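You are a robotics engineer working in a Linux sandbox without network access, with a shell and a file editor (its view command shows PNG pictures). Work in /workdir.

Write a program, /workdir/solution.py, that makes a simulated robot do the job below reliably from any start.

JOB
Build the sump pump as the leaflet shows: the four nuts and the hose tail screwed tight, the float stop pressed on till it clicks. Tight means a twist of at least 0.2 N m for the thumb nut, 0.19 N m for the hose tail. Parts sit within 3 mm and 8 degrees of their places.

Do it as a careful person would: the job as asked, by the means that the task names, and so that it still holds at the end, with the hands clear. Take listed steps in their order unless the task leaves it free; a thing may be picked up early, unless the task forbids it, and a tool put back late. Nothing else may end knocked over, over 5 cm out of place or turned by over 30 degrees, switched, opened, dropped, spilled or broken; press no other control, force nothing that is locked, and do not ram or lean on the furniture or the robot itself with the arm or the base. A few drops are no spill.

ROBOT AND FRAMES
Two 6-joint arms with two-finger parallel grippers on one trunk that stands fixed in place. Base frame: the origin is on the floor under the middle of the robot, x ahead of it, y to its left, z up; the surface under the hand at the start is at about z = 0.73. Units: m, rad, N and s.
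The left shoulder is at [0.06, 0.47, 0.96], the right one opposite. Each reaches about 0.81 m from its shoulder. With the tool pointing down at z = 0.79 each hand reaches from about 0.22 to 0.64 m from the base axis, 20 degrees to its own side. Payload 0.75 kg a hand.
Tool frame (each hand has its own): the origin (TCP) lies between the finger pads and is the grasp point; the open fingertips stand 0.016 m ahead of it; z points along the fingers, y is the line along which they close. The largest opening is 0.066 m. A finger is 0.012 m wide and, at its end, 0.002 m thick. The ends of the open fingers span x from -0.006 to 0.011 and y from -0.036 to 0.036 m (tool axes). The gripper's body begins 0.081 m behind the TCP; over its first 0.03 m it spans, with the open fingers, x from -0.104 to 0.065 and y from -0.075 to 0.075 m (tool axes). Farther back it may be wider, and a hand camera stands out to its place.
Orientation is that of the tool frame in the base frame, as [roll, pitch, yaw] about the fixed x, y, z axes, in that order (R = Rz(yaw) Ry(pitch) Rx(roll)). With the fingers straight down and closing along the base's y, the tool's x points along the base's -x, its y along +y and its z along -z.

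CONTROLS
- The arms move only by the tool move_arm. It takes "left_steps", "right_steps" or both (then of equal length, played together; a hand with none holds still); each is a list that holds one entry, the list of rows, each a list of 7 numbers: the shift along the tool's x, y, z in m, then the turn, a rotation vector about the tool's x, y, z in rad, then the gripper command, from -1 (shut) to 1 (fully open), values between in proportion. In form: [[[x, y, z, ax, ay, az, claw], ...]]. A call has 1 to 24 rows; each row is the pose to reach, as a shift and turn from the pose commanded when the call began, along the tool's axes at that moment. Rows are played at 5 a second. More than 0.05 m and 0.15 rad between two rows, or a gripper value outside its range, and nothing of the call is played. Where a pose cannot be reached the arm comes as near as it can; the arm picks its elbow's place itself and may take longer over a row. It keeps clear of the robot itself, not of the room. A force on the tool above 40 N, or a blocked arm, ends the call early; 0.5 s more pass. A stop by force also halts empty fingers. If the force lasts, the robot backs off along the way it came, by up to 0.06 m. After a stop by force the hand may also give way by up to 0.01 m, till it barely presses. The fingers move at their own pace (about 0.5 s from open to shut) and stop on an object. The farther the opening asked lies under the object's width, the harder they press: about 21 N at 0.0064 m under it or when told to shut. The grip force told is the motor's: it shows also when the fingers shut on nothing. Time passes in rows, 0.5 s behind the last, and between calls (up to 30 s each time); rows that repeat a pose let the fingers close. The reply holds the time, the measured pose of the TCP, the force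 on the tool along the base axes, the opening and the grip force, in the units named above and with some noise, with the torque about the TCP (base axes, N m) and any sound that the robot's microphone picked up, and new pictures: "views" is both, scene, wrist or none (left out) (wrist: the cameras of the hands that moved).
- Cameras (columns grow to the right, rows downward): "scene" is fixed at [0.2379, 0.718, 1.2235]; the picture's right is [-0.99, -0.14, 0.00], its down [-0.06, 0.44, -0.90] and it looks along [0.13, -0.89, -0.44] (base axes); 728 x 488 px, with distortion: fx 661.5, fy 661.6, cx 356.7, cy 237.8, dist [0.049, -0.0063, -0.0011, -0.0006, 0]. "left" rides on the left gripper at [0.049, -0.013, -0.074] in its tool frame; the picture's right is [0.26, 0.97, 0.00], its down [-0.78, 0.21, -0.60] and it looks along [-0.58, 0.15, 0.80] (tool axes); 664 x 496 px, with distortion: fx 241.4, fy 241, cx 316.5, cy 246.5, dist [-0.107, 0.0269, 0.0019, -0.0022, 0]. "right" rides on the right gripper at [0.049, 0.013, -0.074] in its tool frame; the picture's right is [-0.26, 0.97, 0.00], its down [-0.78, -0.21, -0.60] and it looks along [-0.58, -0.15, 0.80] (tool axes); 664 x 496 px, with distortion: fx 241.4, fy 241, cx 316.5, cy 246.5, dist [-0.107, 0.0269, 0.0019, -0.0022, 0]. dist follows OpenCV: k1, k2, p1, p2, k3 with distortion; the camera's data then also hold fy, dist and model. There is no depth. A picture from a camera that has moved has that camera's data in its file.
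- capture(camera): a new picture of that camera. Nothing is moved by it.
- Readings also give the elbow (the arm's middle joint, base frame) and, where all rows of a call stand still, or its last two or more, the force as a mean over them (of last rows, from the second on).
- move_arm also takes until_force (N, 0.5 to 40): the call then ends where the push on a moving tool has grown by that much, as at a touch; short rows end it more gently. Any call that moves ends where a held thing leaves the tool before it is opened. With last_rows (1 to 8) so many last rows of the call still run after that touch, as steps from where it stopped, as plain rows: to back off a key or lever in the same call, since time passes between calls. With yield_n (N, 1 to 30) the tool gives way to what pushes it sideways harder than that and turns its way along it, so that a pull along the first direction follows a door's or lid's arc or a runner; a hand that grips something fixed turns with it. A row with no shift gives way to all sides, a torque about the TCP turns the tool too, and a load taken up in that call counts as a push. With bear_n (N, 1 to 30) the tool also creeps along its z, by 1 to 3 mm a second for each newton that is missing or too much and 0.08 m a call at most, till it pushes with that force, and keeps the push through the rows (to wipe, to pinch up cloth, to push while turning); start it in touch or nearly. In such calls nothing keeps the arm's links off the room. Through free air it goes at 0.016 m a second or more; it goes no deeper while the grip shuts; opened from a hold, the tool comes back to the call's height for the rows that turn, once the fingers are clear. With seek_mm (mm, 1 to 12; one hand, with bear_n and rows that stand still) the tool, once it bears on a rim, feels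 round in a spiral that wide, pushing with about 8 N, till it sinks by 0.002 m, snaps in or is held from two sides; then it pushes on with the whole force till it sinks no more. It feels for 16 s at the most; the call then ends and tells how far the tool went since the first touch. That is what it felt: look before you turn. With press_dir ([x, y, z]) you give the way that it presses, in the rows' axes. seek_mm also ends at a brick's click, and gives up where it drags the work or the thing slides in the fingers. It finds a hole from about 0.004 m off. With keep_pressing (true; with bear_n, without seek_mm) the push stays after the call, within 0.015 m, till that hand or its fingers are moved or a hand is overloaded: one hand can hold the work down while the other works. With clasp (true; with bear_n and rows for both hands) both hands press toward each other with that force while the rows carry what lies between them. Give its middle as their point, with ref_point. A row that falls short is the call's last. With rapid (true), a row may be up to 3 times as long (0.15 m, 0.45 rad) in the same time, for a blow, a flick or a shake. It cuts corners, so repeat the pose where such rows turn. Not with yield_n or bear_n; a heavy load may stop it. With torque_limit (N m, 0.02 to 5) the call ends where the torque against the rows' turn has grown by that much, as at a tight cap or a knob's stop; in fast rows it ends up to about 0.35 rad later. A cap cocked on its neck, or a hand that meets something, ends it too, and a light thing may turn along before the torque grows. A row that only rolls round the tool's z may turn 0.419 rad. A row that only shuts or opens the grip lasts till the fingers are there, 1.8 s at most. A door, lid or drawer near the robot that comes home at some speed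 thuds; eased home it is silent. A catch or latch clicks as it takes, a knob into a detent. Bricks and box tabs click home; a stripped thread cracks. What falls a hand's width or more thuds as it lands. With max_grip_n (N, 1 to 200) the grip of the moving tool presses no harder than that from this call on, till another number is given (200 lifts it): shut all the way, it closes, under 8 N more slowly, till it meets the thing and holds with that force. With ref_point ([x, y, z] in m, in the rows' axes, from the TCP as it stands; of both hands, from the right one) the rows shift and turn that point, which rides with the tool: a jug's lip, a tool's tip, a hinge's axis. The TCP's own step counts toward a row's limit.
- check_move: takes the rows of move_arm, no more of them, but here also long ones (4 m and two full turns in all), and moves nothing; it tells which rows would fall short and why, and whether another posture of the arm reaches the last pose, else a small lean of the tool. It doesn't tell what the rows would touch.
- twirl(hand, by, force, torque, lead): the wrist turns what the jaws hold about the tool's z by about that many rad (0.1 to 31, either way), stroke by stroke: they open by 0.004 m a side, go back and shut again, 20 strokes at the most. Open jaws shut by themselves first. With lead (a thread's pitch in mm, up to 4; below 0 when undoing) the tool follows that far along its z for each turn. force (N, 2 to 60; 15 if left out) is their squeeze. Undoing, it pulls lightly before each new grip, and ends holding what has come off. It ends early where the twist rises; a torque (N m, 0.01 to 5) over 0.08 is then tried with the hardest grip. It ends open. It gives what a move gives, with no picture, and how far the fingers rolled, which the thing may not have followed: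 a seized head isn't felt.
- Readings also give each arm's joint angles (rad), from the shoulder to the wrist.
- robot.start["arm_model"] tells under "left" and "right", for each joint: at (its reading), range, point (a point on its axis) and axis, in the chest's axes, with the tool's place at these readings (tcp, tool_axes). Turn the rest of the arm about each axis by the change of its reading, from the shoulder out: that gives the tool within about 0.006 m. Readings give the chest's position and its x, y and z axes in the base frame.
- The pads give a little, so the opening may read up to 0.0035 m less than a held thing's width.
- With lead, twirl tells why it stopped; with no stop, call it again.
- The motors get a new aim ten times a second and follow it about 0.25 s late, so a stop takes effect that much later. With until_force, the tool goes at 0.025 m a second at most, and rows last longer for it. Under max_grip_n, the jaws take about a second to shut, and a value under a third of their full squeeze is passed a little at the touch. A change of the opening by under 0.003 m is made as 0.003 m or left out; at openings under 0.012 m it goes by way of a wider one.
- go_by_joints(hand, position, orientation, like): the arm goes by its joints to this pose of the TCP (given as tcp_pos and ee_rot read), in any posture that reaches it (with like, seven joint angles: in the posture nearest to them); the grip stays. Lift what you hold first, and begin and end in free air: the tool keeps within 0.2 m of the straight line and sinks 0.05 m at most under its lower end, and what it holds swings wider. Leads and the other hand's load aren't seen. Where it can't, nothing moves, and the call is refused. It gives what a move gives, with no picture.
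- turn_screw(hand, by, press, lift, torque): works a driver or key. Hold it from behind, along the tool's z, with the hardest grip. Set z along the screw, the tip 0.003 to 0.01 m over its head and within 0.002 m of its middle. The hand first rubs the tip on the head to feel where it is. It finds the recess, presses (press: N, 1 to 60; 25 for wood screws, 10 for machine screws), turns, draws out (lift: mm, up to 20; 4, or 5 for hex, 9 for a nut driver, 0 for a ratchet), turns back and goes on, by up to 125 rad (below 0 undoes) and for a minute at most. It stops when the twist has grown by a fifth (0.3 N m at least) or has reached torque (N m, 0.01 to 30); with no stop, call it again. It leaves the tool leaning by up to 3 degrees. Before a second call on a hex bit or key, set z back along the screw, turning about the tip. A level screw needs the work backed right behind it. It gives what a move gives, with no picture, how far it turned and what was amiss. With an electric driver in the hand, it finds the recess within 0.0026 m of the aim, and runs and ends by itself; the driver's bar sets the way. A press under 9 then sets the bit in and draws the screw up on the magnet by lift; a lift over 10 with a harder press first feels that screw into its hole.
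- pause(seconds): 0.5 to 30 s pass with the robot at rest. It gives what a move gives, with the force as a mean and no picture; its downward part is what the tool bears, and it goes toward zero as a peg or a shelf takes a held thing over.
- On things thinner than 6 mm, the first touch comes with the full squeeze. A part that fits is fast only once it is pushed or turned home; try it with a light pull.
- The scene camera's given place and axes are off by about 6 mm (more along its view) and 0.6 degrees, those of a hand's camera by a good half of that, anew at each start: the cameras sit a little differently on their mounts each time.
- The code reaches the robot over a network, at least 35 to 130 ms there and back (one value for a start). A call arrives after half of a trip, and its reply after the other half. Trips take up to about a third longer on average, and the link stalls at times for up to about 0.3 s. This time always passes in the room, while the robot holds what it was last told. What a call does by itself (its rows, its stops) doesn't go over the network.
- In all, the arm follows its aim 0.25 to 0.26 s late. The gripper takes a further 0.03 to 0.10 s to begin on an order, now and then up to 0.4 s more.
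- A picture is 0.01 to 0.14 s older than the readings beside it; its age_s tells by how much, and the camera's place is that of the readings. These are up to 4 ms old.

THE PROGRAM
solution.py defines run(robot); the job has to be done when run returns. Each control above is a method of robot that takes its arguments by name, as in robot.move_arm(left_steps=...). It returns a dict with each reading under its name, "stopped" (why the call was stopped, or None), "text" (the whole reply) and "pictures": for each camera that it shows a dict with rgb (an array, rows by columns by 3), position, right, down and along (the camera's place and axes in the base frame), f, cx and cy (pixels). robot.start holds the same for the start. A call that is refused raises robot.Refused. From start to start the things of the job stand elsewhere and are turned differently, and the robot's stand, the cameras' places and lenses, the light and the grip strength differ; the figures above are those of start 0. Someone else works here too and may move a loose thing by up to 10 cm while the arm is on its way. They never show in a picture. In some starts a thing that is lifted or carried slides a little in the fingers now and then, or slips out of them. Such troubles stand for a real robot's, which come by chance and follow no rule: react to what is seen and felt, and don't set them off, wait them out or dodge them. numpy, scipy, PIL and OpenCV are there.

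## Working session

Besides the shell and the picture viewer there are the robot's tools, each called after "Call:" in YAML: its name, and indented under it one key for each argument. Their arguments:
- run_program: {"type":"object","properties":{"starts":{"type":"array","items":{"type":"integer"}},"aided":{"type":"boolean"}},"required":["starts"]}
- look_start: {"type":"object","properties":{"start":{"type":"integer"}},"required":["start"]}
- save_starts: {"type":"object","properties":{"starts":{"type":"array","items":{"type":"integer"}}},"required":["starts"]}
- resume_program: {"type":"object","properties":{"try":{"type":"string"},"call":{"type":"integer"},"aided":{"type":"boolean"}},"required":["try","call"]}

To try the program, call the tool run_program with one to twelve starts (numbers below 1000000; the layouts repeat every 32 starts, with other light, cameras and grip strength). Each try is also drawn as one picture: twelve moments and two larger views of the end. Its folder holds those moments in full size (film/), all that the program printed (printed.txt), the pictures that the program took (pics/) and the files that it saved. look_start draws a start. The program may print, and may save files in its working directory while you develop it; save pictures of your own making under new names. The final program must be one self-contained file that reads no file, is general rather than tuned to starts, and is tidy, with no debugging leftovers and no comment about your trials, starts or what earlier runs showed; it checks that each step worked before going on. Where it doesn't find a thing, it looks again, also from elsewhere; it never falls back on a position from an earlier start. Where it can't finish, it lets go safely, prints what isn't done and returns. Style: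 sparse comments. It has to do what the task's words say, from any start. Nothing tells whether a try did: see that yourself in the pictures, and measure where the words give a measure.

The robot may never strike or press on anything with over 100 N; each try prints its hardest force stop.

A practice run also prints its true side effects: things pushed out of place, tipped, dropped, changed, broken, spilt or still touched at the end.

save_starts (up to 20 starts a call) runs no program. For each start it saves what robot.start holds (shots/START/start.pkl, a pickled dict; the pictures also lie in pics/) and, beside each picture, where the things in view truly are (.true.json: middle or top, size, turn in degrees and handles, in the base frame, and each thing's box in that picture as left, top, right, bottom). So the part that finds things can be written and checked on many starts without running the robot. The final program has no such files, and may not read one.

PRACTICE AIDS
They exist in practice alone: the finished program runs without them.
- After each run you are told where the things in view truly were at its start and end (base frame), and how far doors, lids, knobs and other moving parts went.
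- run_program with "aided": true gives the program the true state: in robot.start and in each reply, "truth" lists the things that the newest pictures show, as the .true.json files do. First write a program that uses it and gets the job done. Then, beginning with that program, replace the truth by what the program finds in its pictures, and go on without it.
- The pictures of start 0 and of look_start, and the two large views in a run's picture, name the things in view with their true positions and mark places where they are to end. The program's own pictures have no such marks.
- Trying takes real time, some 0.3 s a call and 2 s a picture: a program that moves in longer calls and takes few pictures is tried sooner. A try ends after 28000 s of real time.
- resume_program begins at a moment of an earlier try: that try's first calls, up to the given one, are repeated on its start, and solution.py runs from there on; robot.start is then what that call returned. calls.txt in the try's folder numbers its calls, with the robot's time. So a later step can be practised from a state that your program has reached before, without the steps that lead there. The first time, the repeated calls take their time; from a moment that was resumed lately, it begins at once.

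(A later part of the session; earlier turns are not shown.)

```bash
cd /workdir && cat src/i_bench.py src/j_handling.py
```

```text
# ---------------------------------------------------------------- the bench

ROOM = (Shape().block((450, 0), (400, 900), 0, TABLE / MM).block((0, 0), (190, 900), 0, 835)
        .tube(90, 0, 1000, at=(60, 470)).tube(90, 0, 1000, at=(60, -470)), np.eye(4))
PLANK = Shape().block((0, 0), BOARD_HALF / MM + 2, -12, 0)
LEAFLET = Shape().block((100, 0), (100, 250), -50, 320)
COVER = Shape().block((0, 0), (300, 700), -70, 48)
CRUISE = BOARD + 0.064
SEEN = 0.45
PLAINEST_FIRST = CASING, MOTOR, FLOAT, SEAL, VALVE, STOP, NUT, IMPELLER, SCREEN, WASHER, TAIL, BUSH, SHAFT


def sigmas(side, height, lean, spin):
    return np.array([side, side, height, lean, lean, spin])


class Bench:
    """The two arms and what is known about the things in front of them."""

    def __init__(self, robot):
        self.arms = [Arm(robot, 'right'), Arm(robot, 'left')]
        self.board, self.surveyed = shift((0.46, -0.08, BOARD)), False
        self.foot, self.foot_doubt, self.parts, self.racks, self.pump = None, None, [], [], []

    def bodies(self, *but):
        return [p.body for p in self.parts if not (p.arm or p.lost or p in but)]

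    def things(self, *but):
        leaflet = self.board @ pose(rot(Y * 0.4), (BOARD_HALF[0] + 0.015, 0, TABLE - BOARD))
        return [ROOM, (PLANK, self.board), (LEAFLET, leaflet)] + self.racks + self.bodies(*but)

    def obstacles(self):
        """What a travelling hand keeps off: also a layer over the bench in which something may stand unseen."""
        return self.things() + [(COVER, lifted(self.board, 0 if self.surveyed else 0.06))]

    def park(self, arm):
        T = pose(DOWN, arm.shoulder + (0.27, 0, 0.02))
        if norm(arm.T[:3, 3] - T[:3, 3]) > 0.03:
            arm.travel(T, self.obstacles())

    def visit(self, arm, T, opening=None):
        """Bring a hand to a pose, with the other arm out of its way."""
        self.park(self.arms[arm is self.arms[0]])
        arm.travel(T, self.obstacles(), opening)

    def look(self, point, distance, along=-Z, arm=None, **options):
        """A list with a picture of a point from about this direction; empty where the arm cannot get there."""
        arm = arm or min(self.arms, key=lambda a: norm(point - a.shoulder))
        T = arm.viewpoint(point, self.obstacles(), distance, along, **options)
        if T is None:
            return []
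        self.visit(arm, T, None if arm.load else OPEN)
        return [arm.picture()]

    def calibrate(self):
        """Look at the foot from several sides with each arm: that shows the arms' errors, and the board."""
        views, sights = [], []

        def own():
            return [view for view, _, _ in sights if view.arm is arm]

        def sight(view):
            views.append(view)
            refresh(view)
            starts = [self.foot.T] if own() else [T for _, T in foot_guesses(view)]
            best = max((fit([view], FOOT.shape, T, [0.02] * 3 + [0.06] * 3, (8, 6, 4, 2, 1, 1)) for T in starts),
                       key=lambda f: f.score)
            log('foot', arm.name, best.score, best.count)  #D
            if best.score > 0.55 and best.count > 170:
                if self.foot is None:
                    self.foot = Part(FOOT, best.T)
                    self.foot.place, self.parts = np.eye(4), [self.foot]
                sights.append((view, inv(view.T) @ best.T, best.cov))
                self.foot.T = calibrate(self.arms, self.foot.T, sights)

        for arm in self.arms:
            fingers = False
            for spot in (None, (0.42, -0.08), (0.42, 0.04), (0.42, -0.22), (0.32, -0.08), (0.52, -0.08), (0.42, 0.2)):
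                for view in self.look(np.array([*spot, PLATE]), 0.3, arm=arm) if spot else [arm.picture()]:
                    fingers = fingers or arm.find_fingers(view)
                    if fingers:
                        sight(view)
                if own():
                    break
            else:
                raise Trouble(f'the {arm.name} camera does not find the pump foot')
            out = unit((self.foot.middle - arm.shoulder) * (1, 1, 0))
            side = np.cross(Z, out)
            for k, (distance, spin, lean) in enumerate((
                    (0.24, 0, 0.5 * out), (0.24, 90, 0.5 * side), (0.24, 150, 0 * out), (0.24, -90, 0.4 * out),
                    (0.3, 150, 0.5 * out), (0.3, -60, out - 0.5 * side), (0.32, 60, out + 0.5 * side), (0.3, 0, out))):
                if k < 4 or len(own()) < 4:
                    for view in self.look(self.foot.T[:3, 3], distance, lean - Z, arm, spins=spin + np.array([0, -30, 30])):
                        sight(view)
        for view in views:
            refresh(view)
        for arm in self.arms:
            arm.wood = wood_colour(own(), self.foot.T)
        self.board = Map(views).board()
        self.join(self.foot)

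    def survey(self):
        points = [(x, y, 0) for k, y in enumerate((0.42, 0.21, 0, -0.21, -0.42))
                  for x in (-0.15, 0, 0.14)[::1 if k % 2 else -1]]
        return [view for point in apply(self.board, points) for view in self.look(point, 0.25)]

    def identify(self, views):
        """Find all parts in pictures of the whole bench."""
        chart = Map(views)
        self.board, self.surveyed = chart.board(), True
        for kind in PLAINEST_FIRST:
            matches = find(views, chart, self.board, kind, kind.number, self.bodies(), bool(kind.rack))
            for k in range(kind.number):
                part = Part(kind, self.foot.T)
                self.parts.append(part)
                part.lost = k >= len(matches)
                if not part.lost:
                    self.adopt(part, matches[k], views)

    def adopt(self, part, found, views):
        kind, point = part.kind, found.middle
        part.T, part.lost, part.shape = found.T, False, kind.racked if found.racked else kind.shape
        part.unsure = found.score < SURE - 0.1 * found.racked or found.T[2, 2] < 0.995
        part.unsure |= kind.round and not found.racked and beyond(self.board, point) > -kind.radius
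        if found.racked:
            self.racks.append((kind.rack[1], found.T))
        if kind is MOTOR:
            options = [part.T @ pose(rot(Z * k * np.pi / 2)) for k in range(4)]
            proof = np.array([sum(label_proof(view, T, self.bodies(part)) for view in views) for T in options])
            second, first = np.argsort(proof)[2:]
            part.T, part.unsure = options[first], part.unsure or proof[first] - proof[second] < 15
            log('label', proof)  #D
        log('found', kind.name, found.score, point / MM, angle(found.T[:3, 2], Z) / DEG, part.unsure, truly(kind, part.T))  #D

    def inspect(self, part):
        """Look closely at a loose part from several sides; False if it is not there."""
        kind, point = part.kind, part.middle
        if kind is MOTOR:
            views = [v for a in range(4) for v in self.look(point, 0.2, rot(Z * a * np.pi / 2) @ part.T[:3, 1] - Z)]
        else:
            distance = 0.15 + kind.radius / 2 + kind.height / 2
            views = self.look(point, distance) + self.look(point, distance + 0.02, 0.6 * Y * np.sign(point[1]) - Z)
        ways = [(False, False)] + [(True, False)] * kind.round + [(False, True)] * (part.shape is kind.racked)
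        matches = [match(views, kind, point, self.board, self.bodies(part), 0.012 + 0.2 * kind.height, *way)
                   for way in ways if views]
        found = max(filter(None, matches), key=lambda m: m.gain + 5 * m.racked, default=None)
        if found is None or found.score < SEEN:
            log('inspect failed', kind.name, found and found.score)  #D
            return False
        self.adopt(part, found, views)
        part.unsure = False
        return True

    def search(self, part):
        """Find a loose part anew: round about its last place, then all over the bench."""
        kind, point, views = part.kind, part.middle * (1, 1, 0) + Z * BOARD, []
        for stage in ([0 * X], 0.1 * np.array([X, Y, -X, -Y]), None):
            views += self.survey() if stage is None else [v for d in stage for v in self.look(point + d, 0.25)]
            part.lost, chart = True, Map(views)
            matches = [m for racked in {False, part.shape is kind.racked}
                       for m in find(views, chart, self.board, kind, 1, self.bodies(), racked, strayed=True)]
            for found in sorted(matches, key=lambda m: -m.score)[:2 + (stage is None)]:
                if found.score > (0.35 if stage is None else SEEN):
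                    self.adopt(part, found, views)
                    if self.inspect(part):
                        return True
        part.lost, part.T = True, resting(kind, np.eye(3), point, BOARD)
        return False

    def see(self, view, part, T, cov, reach=0.0, others=None, guesses=(), plane=(X, Y)):
        """Fit a part near a pose that is known with this covariance; it is also sought within a reach of it."""
        kind = part.kind
        loads = [(arm.load.kind.shape, arm.T @ arm.load.held) for arm in self.arms if arm.load not in (None, part)]
        others = occluders([view], kind, apply(T, kind.shape.middle), (others or self.bodies(part)) + loads)
        starts = [T, *guesses]
        if reach:
            swept = sorted((sweep([view], kind, part.shape, S, reach, others, plane) for S in starts), key=lambda s: -s[0])
            starts = [T] + [poses[0] for _, poses in swept[:3]]
        spreads = (4,) * int(kind.radius > 0.04) + (2.5, 1.5, 1, 1)
        found = max((fit([view], part.shape, S, cov, spreads, T, others) for S in starts), key=lambda f: f.score)
        share = colour_share(view, kind, found.T, others)
        found.good = found.score * min(1, 0.5 + share) > SEEN
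        shot(view, part, found, others)  #D
        log('  see', kind.name, found.score, int(found.count), 'col', share, gap(T, found.T)[:3] / MM, gap(T, found.T)[3:] / DEG, truly(kind, found.T))  #D
        return found

    def join(self, part):
        """From now on this fitted part helps to locate the pump."""
        self.pump.append(part)
        self.foot.shape = Group([(p.kind.shape, p.place) for p in self.pump])

    def locate(self, view, fresh=False, guesses=()):
        """Bring the pump's pose up to date, as this hand sees it from here; False if the picture is not clear."""
        T = level(self.foot.T, PLATE) if fresh else self.foot.T
        cov = doubt(sigmas(0.005, 0.003, 0.012, 0.03)) if fresh else 3 * self.foot_doubt + doubt([0.0005] * 3 + [0.004] * 3)
        found = self.see(view, self.foot, T, cov, 0.012 * fresh, self.bodies(*self.pump) + [(SLAB, self.board)], guesses)
        if found.score < SEEN or found.count < 90:
            return False
        self.foot_doubt = found.cov
        for part in self.parts:
            if part.place is not None:
                part.T = found.T @ part.place
        return True

    def find_pump(self, arm):
        """Look for the pump from above, wherever it may have been moved."""
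        for offset in (0 * X, 0.1 * Y, -0.1 * Y):
            for view in self.look(self.foot.middle + offset, 0.24, arm=arm):
                last = self.foot.T
                for T in [last] + [T for _, T in foot_guesses(view)]:
                    self.foot.T = fit([view], self.foot.shape, T, sigmas(0.02, 0.005, 0.03, 0.06), (8, 6, 4)).T
                    if self.locate(view, fresh=True):
                        return
                self.foot.T = last
        raise Trouble('the pump was not found')


# ---------------------------------------------------------------- taking and setting down

SPINS = np.array([pose(rot(Z * a * DEG)) for a in range(0, 360, 15)])
PADS = TIP - Z * 0.005
RELAY_TOLL = 1.5
Stance = collections.namedtuple('Stance', 'cost arm T tool width opening')
Move = collections.namedtuple('Move', 'cost take put direct')


def twins(kind, T, flipped=False):
    """The poses in which a part looks and fits as it does in this one."""
    if not kind.round:
        return T[None]
    if T[2, 2] < 0.99:
        T = T @ pose(rot(Z * np.arctan2(T[2, 1], T[2, 0])))
    ends = [T] + [T @ turn(Y * np.pi, kind.shape.middle)] * bool(flipped and kind.two_way and T[2, 2] < 0.7)
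    return np.concatenate([end @ SPINS for end in ends])


def headroom(T, kind):
    """How far a part has to be lifted for the journey."""
    return max(0.045, CRUISE - skin_balls(kind.shape, T)[:, 2].min())


class Handler(Bench):
    """Takes parts and sets them down."""

    def __init__(self, robot):
        super().__init__(robot)
        self.failures, self.dice = 0, np.random.default_rng(1)

    def spots(self, part, avoid):
        """Free places on the board: for each the part's equal poses there, and a toll."""
        kind = part.kind
        free = (beyond(self.board, GRID) < 0.012).astype(np.uint8)
        for shape, T in self.bodies(part) + self.racks:
            cv2.fillConvexPoly(free, cv2.convexHull(cells(apply(T, shape.skin()))[:, ::-1].copy()), 0)
        room = cv2.distanceTransform(free, cv2.DIST_L2, 5) * PITCH_XY
        ways = [(S[:3, :3], SPINS[:1], 0) for S in SPINS[::2]]
        if kind.round:
            ways = [(np.eye(3), SPINS[::2], 2 * (kind is SHAFT))]
            if kind is SHAFT or (part.T[2, 2] < 0.7 and kind not in (WASHER, SEAL)):
                ways += [(S[:3, :3] @ rot(Y * np.pi / 2), SPINS[::12], 1) for S in SPINS[::3]]
        for x, y in itertools.product(np.arange(-0.135, 0.136, 0.03), np.arange(-0.36, 0.361, 0.03)):
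            point = apply(self.board, (x, y, 0))
            for R, spins, toll in ways if norm(point - avoid) > 0.06 + kind.radius else []:
                T = resting(kind, R, point, BOARD)
                least = room[tuple(cells(apply(T, kind.shape.skin()[::3])).T)].min()
                if least > 0.012:
                    yield T @ spins, toll + 20 * max(0, 0.035 - least)

    def stance(self, part, grasp, poses, strains, rise, taking, things):
        """The best of these ways for the hand to stand at a part, or None."""
        arm, hold, width, _ = grasp
        best, things = None, things + [(part.kind.shape, None)]
        for k in np.argsort(strains):
            if not strains[k] < (best.cost if best else np.inf):
                break
            tool, things[-1] = poses[k] @ hold, (part.kind.shape, poses[k])
            for extra, toll in ((0.014, 0), (0.008, 0.3)) if taking else ((0.007, 0),):
                opening = min(width + extra, OPEN)
                balls = moved(tool, hand_balls(int(opening / MM)))
                balls[:, 3] += np.clip(0.08 * (np.linalg.norm(balls[:, :3] - apply(tool, TIP), axis=1) - opening / 2), 0, 0.006)
                room = 0.004
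                for height in (0, 0.01, 0.025, (0.025 + rise) / 2, rise):
                    if room > -0.004:
                        room = clearance(balls + (0, 0, height, 0), things if taking else things[:-1], room)
                cost = strains[k] + toll + 250 * (0.004 - room)
                if room > (-0.003 if part.arm else -0.001) and (best is None or cost < best.cost):
                    best = Stance(cost, arm, poses[k], tool, width, opening)
                if room == 0.004:
                    break
        return best

    def plan(self, part, goal, rise, spots=()):
        """The first move on the cheapest way to a goal, straight or by one of the spots; None if there is none.

        Costs begin as what the joints alone allow, and the room for the hand is checked only where it matters.
        """
        kind, things = part.kind, self.things(part)
        grasps = [(arm, *grasp) for arm in self.arms for grasp in kind.grasps]
        grasps += [(part.arm, inv(part.held), part.arm.width, 0)] if part.arm else []
        stops = [twins(kind, part.T, True), twins(kind, part.T if goal is None else goal)] + [s for s, _ in spots]
        rises = [headroom(part.T, kind), rise] + [headroom(s[0], kind) for s, _ in spots]
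        sizes = [len(s) for s in stops]
        poses, ends = np.concatenate(stops), np.cumsum([0] + sizes)
        lifts = np.repeat([shift(Z * h) for h in rises], sizes, 0)
        strains = self.dice.random((len(grasps), len(poses))) * 0.4 * min(self.failures, 3)
        for row, grasp in zip(strains, grasps):
            tools, spare = poses @ grasp[1], not (part.arm and grasp is grasps[-1])
            row += np.maximum(*(strain(grasp[0].shoulder, T, spare) for T in (tools, lifts @ tools)))
            row += np.where(tools[:, 2, 2] < -0.1, 2 * abs(tools[:, 2, 1]), np.inf)
            row[ends[1]:ends[2]] += np.inf if goal is None else self.blindness(tools[ends[1]:ends[2]], rise)
        costs = np.minimum.reduceat(strains, ends[:-1], 1)
        base, known, unknown = np.array([[g[3]] for g in grasps]), {}, np.ones(costs.shape, bool)
        if part.arm:
            costs[:, 0], costs[-1, 0], unknown[:, 0], known[len(grasps) - 1, 0] = np.inf, 0, False, None
        tolls = np.array([np.inf, 0] + [RELAY_TOLL * (1 + part.relays) + toll for _, toll in spots])
        hope = np.array([12 + 3 * (1 - s[0, 2, 2]) + 5 * norm(s[0, :3, 3] - self.foot.T[:3, 3]) for s in stops])
        hope += np.inf if part.relays > 2 else 0
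        while True:
            guess = costs + (len(known) / 150) ** 2 * unknown
            there, on = base + guess + guess[:, :1], (base + guess + guess[:, 1:2])[:len(grasps) - bool(part.arm)]
            rest = np.minimum(on.min(0), hope) * (np.arange(len(stops)) != 1)
            total = there.min(0) + rest + tolls
            stop = total.argmin()
            if total[stop] == np.inf or (goal is not None and costs[:, 1].min() == np.inf):
                return None
            first, second = there[:, stop].argmin(), on[:, stop].argmin()
            needed = [(first, 0), (first, stop)] + [(second, 1), (second, stop)] * bool(stop > 1 and rest[stop] < hope[stop])
            g, s = next((key for key in needed if key not in known), (None, None))
            if g is None:
                return Move(total[stop], known[first, 0], known[first, stop], stop == 1)
            known[g, s] = self.stance(part, grasps[g], stops[s], strains[g, ends[s]:ends[s + 1]], rises[s],
                                      s != 1 and not (part.arm and g == len(grasps) - 1), things)
            costs[g, s], unknown[g, s] = known[g, s].cost if known[g, s] else np.inf, False

    def blindness(self, tools, rise):
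        """A cost for tool poses from which the camera sees little of the pump above the fingers."""
        P = apply(self.foot.T, FOOT.shape.skin()[::25]) - Z * rise / 2
        x, y, z = np.moveaxis((P - tools[:, None, :3, 3]) @ tools[:, :3, :3] - (0.049, 0, -0.074), -1, 0)
        shown = ((x > -0.5 * z) & (x < 0.15 * z) & (abs(y) < 1.1 * z)).mean(1)
        return 3 * np.maximum(0, 0.3 - shown)

    def bring(self, part, goal, rise, avoid=Z):
        """Get a part into a hand that can put it at the goal, and return the stance there.

        With no goal the part is set down on a free spot.
        """
        for _ in range(10):
            if not part.arm and (part.lost or part.unsure) and (part.lost or not self.inspect(part)):
                if not self.search(part):
                    raise Trouble(f'the {part.kind.name} was not found')
            aim = None if part.unsure else goal
            move = self.plan(part, aim, rise)
            if move is None or move.cost > RELAY_TOLL + 0.6:
                move = self.plan(part, aim, rise, list(self.spots(part, avoid)))
            show(part, move)  #D
            if move is None:
                self.unblock(part, goal is not None)
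            elif not part.arm:
                self.take(part, move.take)
            elif move.direct:
                return move.put
            else:
                self.set_down(part, move.put)
                if goal is None:
                    return None
        raise Trouble(f'the {part.kind.name} could not be brought to its place')

    def unblock(self, part, allowed):
        """Move the nearest loose neighbour out of the way of a part."""
        skin = skin_balls(*part.body)
        gaps = {p: clearance(skin, [p.body], 0.07) for p in self.parts if p.place is None and not p.lost and p is not part}
        if part.arm or not allowed or min(gaps.values(), default=1) >= 0.07:
            part.unsure = True
            raise Trouble(f'no way was found to move the {part.kind.name}')
        self.bring(min(gaps, key=gaps.get), None, 0, part.middle)

    def seize(self, part, stance):
        arm, kind, rise = stance.arm, part.kind, headroom(part.T, part.kind)
        part.T, hold = stance.T, inv(stance.T) @ stance.tool
        lean = 0.02 if part.T[2, 2] > 0.995 else 0.07
        self.visit(arm, lifted(stance.tool, rise), stance.opening)
        for height, side, reach in ((0.022, 0.005, 0.014), (0, 0.001, 0.004)):
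            found = self.see(arm.picture(), part, part.T, doubt(sigmas(side, min(side, 0.003), lean, lean * (2 - 1.9 * kind.round))), reach)
            if not found.good:
                part.unsure = True
                raise Trouble(f'the {kind.name} is not where it was')
            part.T, part.score = found.T, found.score
            x = gap(stance.T, found.T)
            if norm(x[:3]) > 0.015 or norm(x[3:]) > 0.2:
                raise Trouble(f'the {kind.name} has been moved')
            arm.settle(lifted(part.T @ hold, height), within=0.001 if height else 0.0006, tries=2 if height else 3)
        if apply(stance.tool, TIP)[2] < BOARD + 0.002 and kind in (WASHER, SEAL):
            arm.go(lifted(arm.T, -0.003), pace=0.002, touching=True)
        log('at', gap(part.T @ hold, arm.T)[:3] / MM)  #D
        arm.clasp(0)
        log('grip', arm.width / MM, stance.width / MM, arm.reply[arm.name + '_grip_force'])  #D
        if abs(arm.width + 0.001 - stance.width) > 0.003:
            part.unsure = True
            self.release(arm, stance.opening)
            raise Trouble(f'the fingers missed the {kind.name}')
        part.arm, part.held, part.width, part.shape, arm.load = arm, inv(arm.T) @ part.T, arm.width, kind.shape, part

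    def take(self, part, stance):
        self.seize(part, stance)
        self.lift(stance.arm)
        self.see_load(stance.arm, stance.arm.picture(), 0.0012)

    def lift(self, arm):
        """Go straight up until the hand and its load are free to travel."""
        balls, obstacles = moved(arm.T, arm.balls()), self.obstacles()
        height = next((h for h in np.arange(0, 0.13, 0.005) if clearance(balls + (0, 0, h, 0), obstacles) > 0.012), 0.13)
        if height:
            arm.rise(height + 0.002)

    def see_load(self, arm, view, spread=0.0007):
        """Fit the held part; where it has slid or swung between the pads, find it there."""
        part = arm.load
        T, in_pads = arm.T @ part.held, shift(-PADS) @ part.held
        found = self.see(view, part, T, doubt([spread] * 3 + [0.025, 0.04, 0.025], in_pads))
        if found.score < max(SEEN, part.score - 0.15) and found.count > 20:
            guesses = [arm.T @ turn(Y * a * DEG, PADS) @ part.held for a in range(-84, 90, 12) if a]
            wide = self.see(view, part, T, doubt([0.008, 0.001, 0.008, 0.04, 0.7, 0.1], in_pads), 0.016, None, guesses,
                            arm.T[:3, [0, 2]].T)
            found = wide if wide.score > found.score + 0.08 else found
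        if found.count > 20 and found.score < SEEN - 0.07:
            part.T, part.unsure = T, True
            raise Trouble(f'the {part.kind.name} is not seen in the fingers')
        part.T, part.held, part.score, part.unsure = found.T, inv(arm.T) @ found.T, found.score, False

    def release(self, arm, opening):
        part = arm.load
        arm.go(arm.T, touching=True)
        if part:
            part.T, part.arm, part.held, arm.load = arm.T @ part.held, None, None, None
        arm.clasp(opening)
        arm.rise(0.02, pace=0.004)
        self.lift(arm)

    def lower(self, arm, goal, floor, stride, lag=0.0045):
        """Lower the load to a height over the goal; False if it is held up on the way."""
        aim = arm.height(goal)
        while aim > floor:
            aim = max(aim - stride, floor)
            arm.go(arm.over(goal, aim), pace=0.002, touching=True)
            log('  lower', aim / MM, gap(goal, arm.T @ arm.load.held)[:3] / MM, arm.reply[arm.name + '_wrist_force'])  #D
            if arm.height(goal) > aim + lag:
                return False
        return True

    def set_down(self, part, stance):
        arm = stance.arm
        self.visit(arm, arm.over(stance.T, CRUISE - BOARD))
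        if not part.unsure:
            self.see_load(arm, arm.picture())
        arm.settle(arm.over(stance.T, 0.03 if part.unsure else 0.009), within=0.0015, tries=2)
        self.lower(arm, stance.T, -0.02 if part.unsure else -0.009, 0.004)
        self.release(arm, stance.opening)
        found = self.see(arm.picture(), part, stance.T, doubt(sigmas(0.003, 0.002, 0.03, 0.05 - 0.048 * part.kind.round)), 0.008)
        part.T, part.unsure = found.T if found.good else stance.T, not found.good or found.T[2, 2] < 0.99
        part.relays += 1

    def recover(self):
        """After trouble: note what has left the fingers, and get both hands into free air."""
        for arm in self.arms:
            part = arm.load
            if part and arm.width < 0.4 * part.width:
                part.T, part.arm, part.held, part.lost, arm.load = arm.T @ part.held, None, None, True, None
            if not arm.load and arm.opening < arm.width - 0.002:
                arm.clasp(arm.width + 0.007)
            self.lift(arm)
```

```bash
cd /workdir && cat src/k_fitting.py
```

```text
# ---------------------------------------------------------------- building the pump

class Seat:
    """Where a part comes to rest on its guide, with heights over that (mm).

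    entry: it meets its stud, rod or bore; clear: it passes over all else; floor: the hand lowers it no farther;
    lift: the hand needs room from here up; thread: how far it is screwed on from there.
    """

    def __init__(self, kind, at, entry, clear=0, guide=FOOT, floor=-5, lift=0, thread=0):
        self.kind, self.guide, self.at, self.part, self.done = kind, guide, np.array(at) * MM, None, False
        self.entry, self.clear, self.floor, self.lift, self.thread = np.array([entry, max(entry, clear), floor, lift, thread]) * MM


def leaflet():
    crosswise = [STUDS[k] for k in (0, 2, 1, 3)]
    return [Seat(SHAFT, (0, 0, 3.5), 13.7, 20), Seat(SCREEN, (0, 0, 0), 17.2, 80),
            Seat(BUSH, (0, 0, 13.7), 60.3, guide=SHAFT), Seat(CASING, (0, 0, 17.2), 43.5, 62),
            Seat(IMPELLER, (0, 0, 22.7), 51.3, guide=SHAFT), Seat(SEAL, (0, 0, 19.1), 7, 42, CASING, 0, 36),
            Seat(MOTOR, (0, 0, 42), 18.7, 38),
            *[Seat(WASHER, (*at, 48), 12.7, floor=4, lift=5) for at in crosswise],
            *[Seat(NUT, (*at, 55.2), 5.5, 8, thread=5.2) for at in crosswise],
            Seat(VALVE, (*OUTLET, 20), 23.7, guide=CASING, floor=-2),
            Seat(TAIL, (*OUTLET, 40), 4, 16, CASING, thread=7),
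            Seat(FLOAT, (*ROD, 7.5), 84.5), Seat(STOP, (*ROD, 83), 9, floor=1)]


# How the fingers take a threaded part: its width there, and their height over its final place.
WRENCH = {NUT: (0.0255, 0.006), TAIL: (0.0226, 0.030), STOP: (0.0, 0.0158)}


class Fitter(Handler):
    """Fits the parts one after the other."""

    def __init__(self, robot):
        super().__init__(robot)
        self.seats, self.troubles = leaflet(), (Trouble, robot.Refused)
        self.perch = Seat(WASHER, (*ROD, 82), 10, floor=0)

    def stretch(self, T):
        """How far the hands have to stretch for the studs of a foot at this pose; most so across the motor."""
        studs = apply(T, np.c_[STUDS, np.zeros(4)] * MM)[:, :2]
        ways = np.array([arm.shoulder[:2] - studs for arm in self.arms])
        across = np.maximum(0, (unit(ways) * unit(T[:2, 3] - studs)).sum(-1))
        return (np.maximum(0, np.linalg.norm(ways, axis=-1) - 0.58) * (1 + 2 * across ** 2)).min(0).max()

    def draw_near(self):
        """Slide the bare foot by a few centimetres if its far studs are hard to reach."""
        foot, options = self.foot, []
        others, start = self.bodies(foot) + self.racks, foot.T
        outline = FOOT.shape.skin()[FOOT.shape.skin()[:, 2] < 0][::3]
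        room, overhang = min(clearance(skin_balls(*foot.body), others), 0.012), beyond(self.board, apply(start, outline)).max()
        for x, y, yaw in itertools.product(np.arange(-40, 1, 8) * MM, np.arange(-40, 41, 8) * MM, (0, 8, -8, 16, -16)):
            T = shift((x, y, 0)) @ start @ pose(rot(Z * yaw * DEG))
            if norm((T - self.origin)[:2, 3]) < 0.041 and beyond(self.board, apply(T, outline)).max() <= max(overhang, 0):
                options.append((self.stretch(T) + 0.1 * np.hypot(x, y) + 0.0002 * abs(yaw), T))
        for cost, T in sorted(options, key=lambda o: o[0]):
            if cost > self.stretch(start) - 0.012:
                return
            if all(clearance(skin_balls(FOOT.shape, start @ step(gap(start, T) * u)), others, room) >= room - 0.002 for u in (1, 0.5)):
                move = self.plan(foot, T, 0.01)
                show(foot, move)  #D
                log('DRAW', self.stretch(start), self.stretch(T), (T - start)[:3, 3] / MM, gap(start, T)[5] / DEG)  #D
                if move:
                    arm = move.take.arm
                    self.seize(foot, move.take)
                    try:
                        arm.settle(foot.T @ inv(start) @ T @ inv(foot.held), within=0.002, tries=2, pace=0.004)
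                    finally:
                        self.release(arm, move.take.opening)
                    self.find_pump(arm)
                return

    def guide(self, seat):
        return next(p for p in self.parts if p.kind is seat.guide and p.place is not None)

    def site(self, seat):
        return self.guide(seat).T @ shift(seat.at)

    def spots(self, part, avoid):
        """A washer can also pass from hand to hand on the tip of the float rod."""
        yield from super().spots(part, avoid)
        perch = self.site(self.perch)
        if part.kind is WASHER and clearance(skin_balls(WASHER.shape, perch), self.bodies(self.foot)) > 0.005:
            yield perch @ SPINS, 0

    def set_down(self, part, stance):
        if stance.T[2, 3] < PLATE + 0.07 or part.kind is not WASHER:
            return super().set_down(part, stance)
        self.insert(part, stance, self.perch, 0.025)
        part.place, part.relays = None, part.relays + 1

    def aim(self, arm, seat, fresh):
        """Look at the load, the pump and the part that guides the load."""
        view, guide = arm.picture(), self.guide(seat)
        if arm.load:
            self.see_load(arm, view)
        if not self.locate(view, fresh) and fresh:
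            self.find_pump(arm)
            raise Trouble('the pump was not seen well')
        if guide.kind is SHAFT:
            upright = self.foot.T @ shift(guide.place[:3, 3])
            guesses = [guide.T] + [upright @ pose(rot(S[:3, 0] * 0.04)) for S in SPINS[::4] if fresh]
            found = self.see(view, guide, upright if fresh else guide.T,
                             doubt(sigmas(0.0003, 0.0003, 0.04 if fresh else 0.006, 0.002)), guesses=guesses)
            if found.count > 20 and found.score > 0.35:
                guide.place = pose((inv(self.foot.T) @ found.T)[:3, :3], guide.place[:3, 3])
        elif guide.kind is CASING:
            found = self.see(view, guide, guide.T, doubt(sigmas(0.0003, 0.0001, 0.001, 0.004)))
            if found.count > 60 and found.good:
                guide.place = level(inv(self.foot.T) @ found.T, guide.place[2, 3])
        guide.T = self.foot.T @ guide.place
        return view

    def wiggle(self, arm, goal, radius, press):
        """Circle with the load while it presses lightly; True if it sinks."""
        before = arm.height(goal)
        radii = radius * np.minimum(np.minimum(np.arange(1, 25) / 12, np.arange(23, -1, -1) / 3), 1)
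        poses = [shift(r * rot(Z * 0.8 * k) @ X) @ arm.over(goal, before - press) for k, r in enumerate(radii)]
        arm.play(solve(arm.shoulder, np.array(poses)), touching=True)
        log('  wiggle', radius / MM, gap(goal, arm.T @ arm.load.held)[:3] / MM, arm.reply[arm.name + '_wrist_force'])  #D
        return arm.height(goal) < before - 0.0015

    def insert(self, part, stance, seat, rise):
        """Lower a held part into its seat and let go of it."""
        arm, held, site = stance.arm, part.held, self.site(seat)
        spin = pose((inv(site) @ stance.T)[:3, :3])
        tool = arm.over(site @ spin, rise)
        aside = shift(-0.025 * unit(tool[:3, 0] * (1, 1, 0))) @ tool
        self.visit(arm, aside if seat.guide is SHAFT and strain(arm.shoulder, aside) < np.inf else tool)
        heights = [seat.clear + 0.007] + [seat.entry + 0.008] * bool(seat.clear > seat.entry + 0.015) + [seat.entry + 0.004]
        for k, height in enumerate(heights):
            self.aim(arm, seat, k == 0)
            goal, slip = self.site(seat) @ spin, gap(held, part.held)
            if norm(slip[:3]) > 0.005 or norm(slip[3:]) > 0.12 or norm((goal - site)[:3, 3]) > 0.018:
                raise Trouble(f'the {part.kind.name} has to be aimed anew')
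            arm.settle(arm.over(goal, height), part.held[:3, 3], 0.0004, 3 if height == heights[-1] else 2)
        log('  start', gap(goal, arm.T @ part.held)[:3] / MM, gap(goal, arm.T @ part.held)[3:] / DEG)  #D
        arm.heard, lag, radii = '', 0.003 if part.kind is WASHER else 0.0045, [0.0015, 0.003]
        rest = max(seat.floor, 0.004 * (part.kind is SEAL), 0.006 * (part.kind is STOP))
        for _ in range(5):
            if self.lower(arm, goal, max(seat.entry - 0.008, seat.floor), 0.003, lag):
                self.lower(arm, goal, seat.floor, 0.005, lag)
            left = arm.height(goal) - max(rest, 0)
            if left < 0.002 or not radii or (left < 0.004 and len(radii) < 2):
                break
            if not self.wiggle(arm, goal, radii[0], lag - 0.001):
                radii.pop(0)
        self.see_load(arm, arm.picture())
        left = arm.height(goal) - max(rest, 0)
        log('  left', left / MM, gap(goal, arm.T @ part.held)[:3] / MM, gap(goal, arm.T @ part.held)[3:] / DEG)  #D
        if left > 0.0045 or angle(part.T[:3, 2], goal[:3, 2]) > 0.25:
            raise Trouble(f'the {part.kind.name} does not go in')
        if part.kind is STOP:
            self.push(arm, 0.018)
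        self.release(arm, arm.width + 0.007)
        part.T, part.place, seat.part = goal, inv(self.foot.T) @ goal, part
        self.check(arm, seat)

    def push(self, arm, depth):
        """Press down by steps until something is heard to snap home."""
        start = arm.T
        for down in np.arange(0.003, depth + 0.001, 0.003):
            if not self.snapped():
                arm.go(lifted(start, -down), pace=0.002, touching=True)
                log('  push', down / MM, (arm.T - start)[2, 3] / MM, arm.reply[arm.name + '_wrist_force'], arm.heard)  #D

    def snapped(self):
        return any(word in arm.heard for arm in self.arms for word in ('snap', 'click'))

    def check(self, arm, seat):
        """See that a part sits in its seat; where it shows elsewhere, it is loose again."""
        part, kind = seat.part, seat.kind
        for close in (False, True):
            for view in self.look(part.middle, 0.17, arm=arm) if close else [arm.picture()]:
                self.locate(view, fresh=close)
                found = self.see(view, part, part.T, doubt(sigmas(0.0012, 0.002, 0.04, 0.02 - 0.018 * kind.round)), 0.004)
                x = gap(part.T, found.T)
                log('CHECK', kind.name, found.good, x[:3] / MM, x[3:] / DEG)  #D
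                if found.good and norm(x[:2]) < 0.0035 and x[2] < 0.0035 and norm(x[3:]) < 0.11:
                    if kind in (CASING, MOTOR):
                        part.place = level(inv(self.foot.T) @ found.T, part.place[2, 3])
                    return
                if close and found.good:
                    part.T, part.place, seat.part = found.T, None, None
                    raise Trouble(f'the {kind.name} does not sit right')
        T, place, part.place = part.T, part.place, None
        if self.search(part):
            seat.part = None
            raise Trouble(f'the {kind.name} fell off')
        part.T, part.place, part.lost = T, place, False

    def wrench(self, seat):
        """The best way to stand over a threaded part: the arm, its lean, and the wrist's range that is free."""
        rolls, things, site = np.arange(-2.8, 2.81, 0.07), self.things(seat.part), self.site(seat)[:3, 3]
        balls, away = hand_balls(round(WRENCH[seat.kind][0] / MM) + 6), unit((site - self.foot.T[:3, 3]) * (1, 1, 0))
        stands, best = [], (np.inf, None)
        for arm, back, out in itertools.product(self.arms, (0, 3, 6, 9, 13, 18, 24, 30, 36), (0, 4, 8, 12)):
            inward = unit((arm.shoulder - site) * (1, 1, 0))
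            lean = swing(Z, Z + np.tan(back * DEG) * inward + np.tan(out * DEG) * away)
            tool = self.grip_pose(seat, arm, lean, 0)
            cost = max(strain(arm.shoulder, T, 0.7) for T in (tool, lifted(tool, 0.025))) + 6 * norm(lean)
            stands.append((cost + 0.3 * self.failures * self.dice.random(), arm, lean, tool))
        for cost, arm, lean, tool in sorted(stands, key=lambda s: s[0]):
            if cost + 0.3 >= best[0]:
                break
            tools = np.array([tool @ pose(rot(Z * roll)) for roll in rolls])
            runs, count = ndimage.label([abs(T[2, 1]) < 0.22 and all(
                clearance(moved(lifted(T, h), balls), things, 0.003) >= 0.003 for h in (0, 0.025)) for T in tools])
            for run in (np.flatnonzero(runs == k + 1)[:46] for k in range(count)):
                total = cost + 16 / len(run) + self.blindness(tools[run[[len(run) // 2]]], 0.03)[0]
                if len(run) > 4 and total < best[0]:
                    best = total, arm, lean, rolls[run[0]], rolls[run[-1]]
        if best[1] is None:
            raise Trouble(f'no hand can turn the {seat.kind.name}')
        return best[1:]

    def grip_pose(self, seat, arm, lean, roll):
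        """The tool's pose round a threaded part, with the wrist at this roll."""
        site = self.site(seat)
        point = apply(site, Z * (WRENCH[seat.kind][1] + 0.004 - seat.thread))
        R = rot(lean) @ rot(swing(Z, site[:3, 2])) @ rot(Z * heading(point - arm.shoulder)) @ DOWN
        return pose(R @ rot(Z * roll), point) @ shift(Z * (0.004 - TIP[2]))

    def stroke(self, arm, q, low, high, opening, careful):
        """Open, roll back, shut and roll on. Returns the twist that is left on the wrist."""
        back, on = (q + np.r_[np.zeros(5), roll] for roll in (low, high))
        if careful:
            arm.clasp(opening)
            arm.play([back], touching=True, rapid=True)
            arm.clasp(0)
            arm.play([on, on], touching=True, rapid=True)
        else:
            arm.play([np.r_[q[:5], arm.q[5]]] + [back] * 4 + [on] * 2, [opening] * 3 + [0] * 4, touching=True, rapid=True)
        return -arm.moment @ arm.T[:3, 2]

    def tighten(self, seat):
        """Screw a part down by strokes of the wrist until the pads slip on it at full grip."""
        part, (arm, lean, low, high) = seat.part, self.wrench(seat)
        middle, half, width = (low + high) / 2, (high - low) / 2, WRENCH[seat.kind][0]
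        opening, twists, tight = width + 0.007, [], 0
        log('WRENCH', arm.name, norm(lean) / DEG, low / DEG, high / DEG)  #D
        self.visit(arm, lifted(self.grip_pose(seat, arm, lean, middle), 0.03), opening)
        self.aim(arm, seat, fresh=True)
        arm.settle(lifted(self.grip_pose(seat, arm, lean, middle), 0.012), within=0.001, tries=2)
        while tight < 4:
            turned = 2 * half * len(twists)
            if turned > 2 * np.pi * 1.8 * seat.thread / MM + 6:
                break
            if len(twists) % 12 == 0 and not tight:
                arm.clasp(opening)
                if twists:
                    arm.play([q], touching=True, rapid=True)
                self.aim(arm, seat, fresh=False)
                tool = self.grip_pose(seat, arm, lean, middle)
                arm.settle(tool, within=0.0006)
                q = solve(arm.shoulder, tool)
            reach = min(half, 0.45) if tight else half
            twists.append(self.stroke(arm, q, -reach, reach, opening, careful=tight > 0))
            log('  stroke', len(twists), twists[-1], arm.width / MM, gap(tool, arm.T)[:3] / MM, arm.reply[arm.name + '_wrist_force'])  #D
            if abs(arm.width - width) > 0.004:
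                break
            tight = tight + 1 if twists[-1] > min(np.median(twists[:6]), 0.11) + 0.085 else max(0, tight - 1)
        probe(arm, q, min(half, 0.3), opening, tight)  #D
        self.release(arm, opening)
        view = self.aim(arm, seat, fresh=False)
        home = self.site(seat) @ shift(-Z * seat.thread)
        found = max((self.see(view, part, lifted(home, h), doubt(sigmas(0.0007, 0.003, 0.02, 0.002))) for h in (0, seat.thread)),
                    key=lambda f: f.score)
        left = gap(home, found.T)[2]
        log('TIGHT', part.kind.name, tight, len(twists), left / MM)  #D
        if tight < 4 and not found.good:
            self.check(arm, seat)
        if (tight < 4 and not (found.good and left < 0.002)) or (found.good and left > 0.004):
            raise Trouble(f'the {part.kind.name} is not tight')
        part.T, part.place = home, inv(self.foot.T) @ home

    def press(self, seat):
        """Press the float stop home with the shut fingertips."""
        arm, lean, low, high = self.wrench(seat)
        self.visit(arm, lifted(self.grip_pose(seat, arm, lean, (low + high) / 2), 0.03), 0.004)
        self.aim(arm, seat, fresh=True)
        arm.clasp(0)
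        tool = self.grip_pose(seat, arm, lean, (low + high) / 2) @ shift(-X * TIP[0])
        arm.settle(lifted(tool, 0.012))
        self.push(arm, 0.03)
        arm.rise(0.03)
        if not self.snapped():
            raise Trouble('the float stop did not click')

    def mount(self, seat):
        if seat.part is None:
            rise = max(seat.clear + 0.015, CRUISE - self.site(seat)[2, 3])
            goal = self.site(seat) @ shift(Z * seat.lift)

            def cost(part):
                move = not part.lost and self.plan(part, goal, rise - seat.lift)
                return -1 if part.arm else move.cost if move else 20 + 10 * part.lost + norm(part.middle - goal[:3, 3])
            loose = [p for p in self.parts if p.kind is seat.kind and p.place is None]
            part = min(loose, key=cost) if loose[1:] else loose[0]
            for other in [arm.load for arm in self.arms if arm.load not in (None, part)]:
                self.bring(other, None, 0)
            self.insert(part, self.bring(part, goal, rise - seat.lift), seat, rise)
        if seat.thread:
            self.tighten(seat)
        if seat.kind is STOP and not self.snapped():
            self.press(seat)
        if seat.kind in (CASING, MOTOR, NUT, TAIL, FLOAT):
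            self.join(seat.part)

    def persist(self, action, tries):
        """Repeat an action until it works."""
        for self.failures in range(tries):
            try:
                if self.failures:
                    self.recover()
                return action()
            except self.troubles as trouble:
                log('TROUBLE', trouble)  #D
                checkpoint(self, f'trouble{_ROBOT[0].calls}')  #D
                if self.failures == tries - 1:
                    raise

    def build(self):
        if not self.pump:
            self.persist(self.calibrate, 2)
        if not self.surveyed:
            self.persist(lambda: self.identify(self.survey()), 2)
            checkpoint(self, 'survey')  #D
        if not self.seats[0].done:
            self.origin = self.foot.T
            self.persist(self.draw_near, 3)
            checkpoint(self, 'near')  #D
        for seat in self.seats:
            if not seat.done:
                self.persist(lambda: self.mount(seat), 8)
                seat.done = True
                checkpoint(self, f'{self.seats.index(seat):02d}{seat.kind.name.split()[-1]}')  #D

    def leave(self):
        """Set down what the hands hold, and take them out of the way."""
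        self.recover()
        for arm in self.arms:
            if arm.load:
                self.bring(arm.load, None, 0)
        for arm in self.arms:
            self.park(arm)


def run(robot):
    fitter = Fitter(robot)
    for action in (fitter.build, lambda: fitter.persist(fitter.leave, 3)):
        try:
            action()
        except fitter.troubles as trouble:
            print(f'Stopped: {trouble}.')
    missing = [seat.kind.name for seat in fitter.seats if not seat.done]
    print('Not done: ' + ', '.join(missing) if missing else 'The pump is built.')
```

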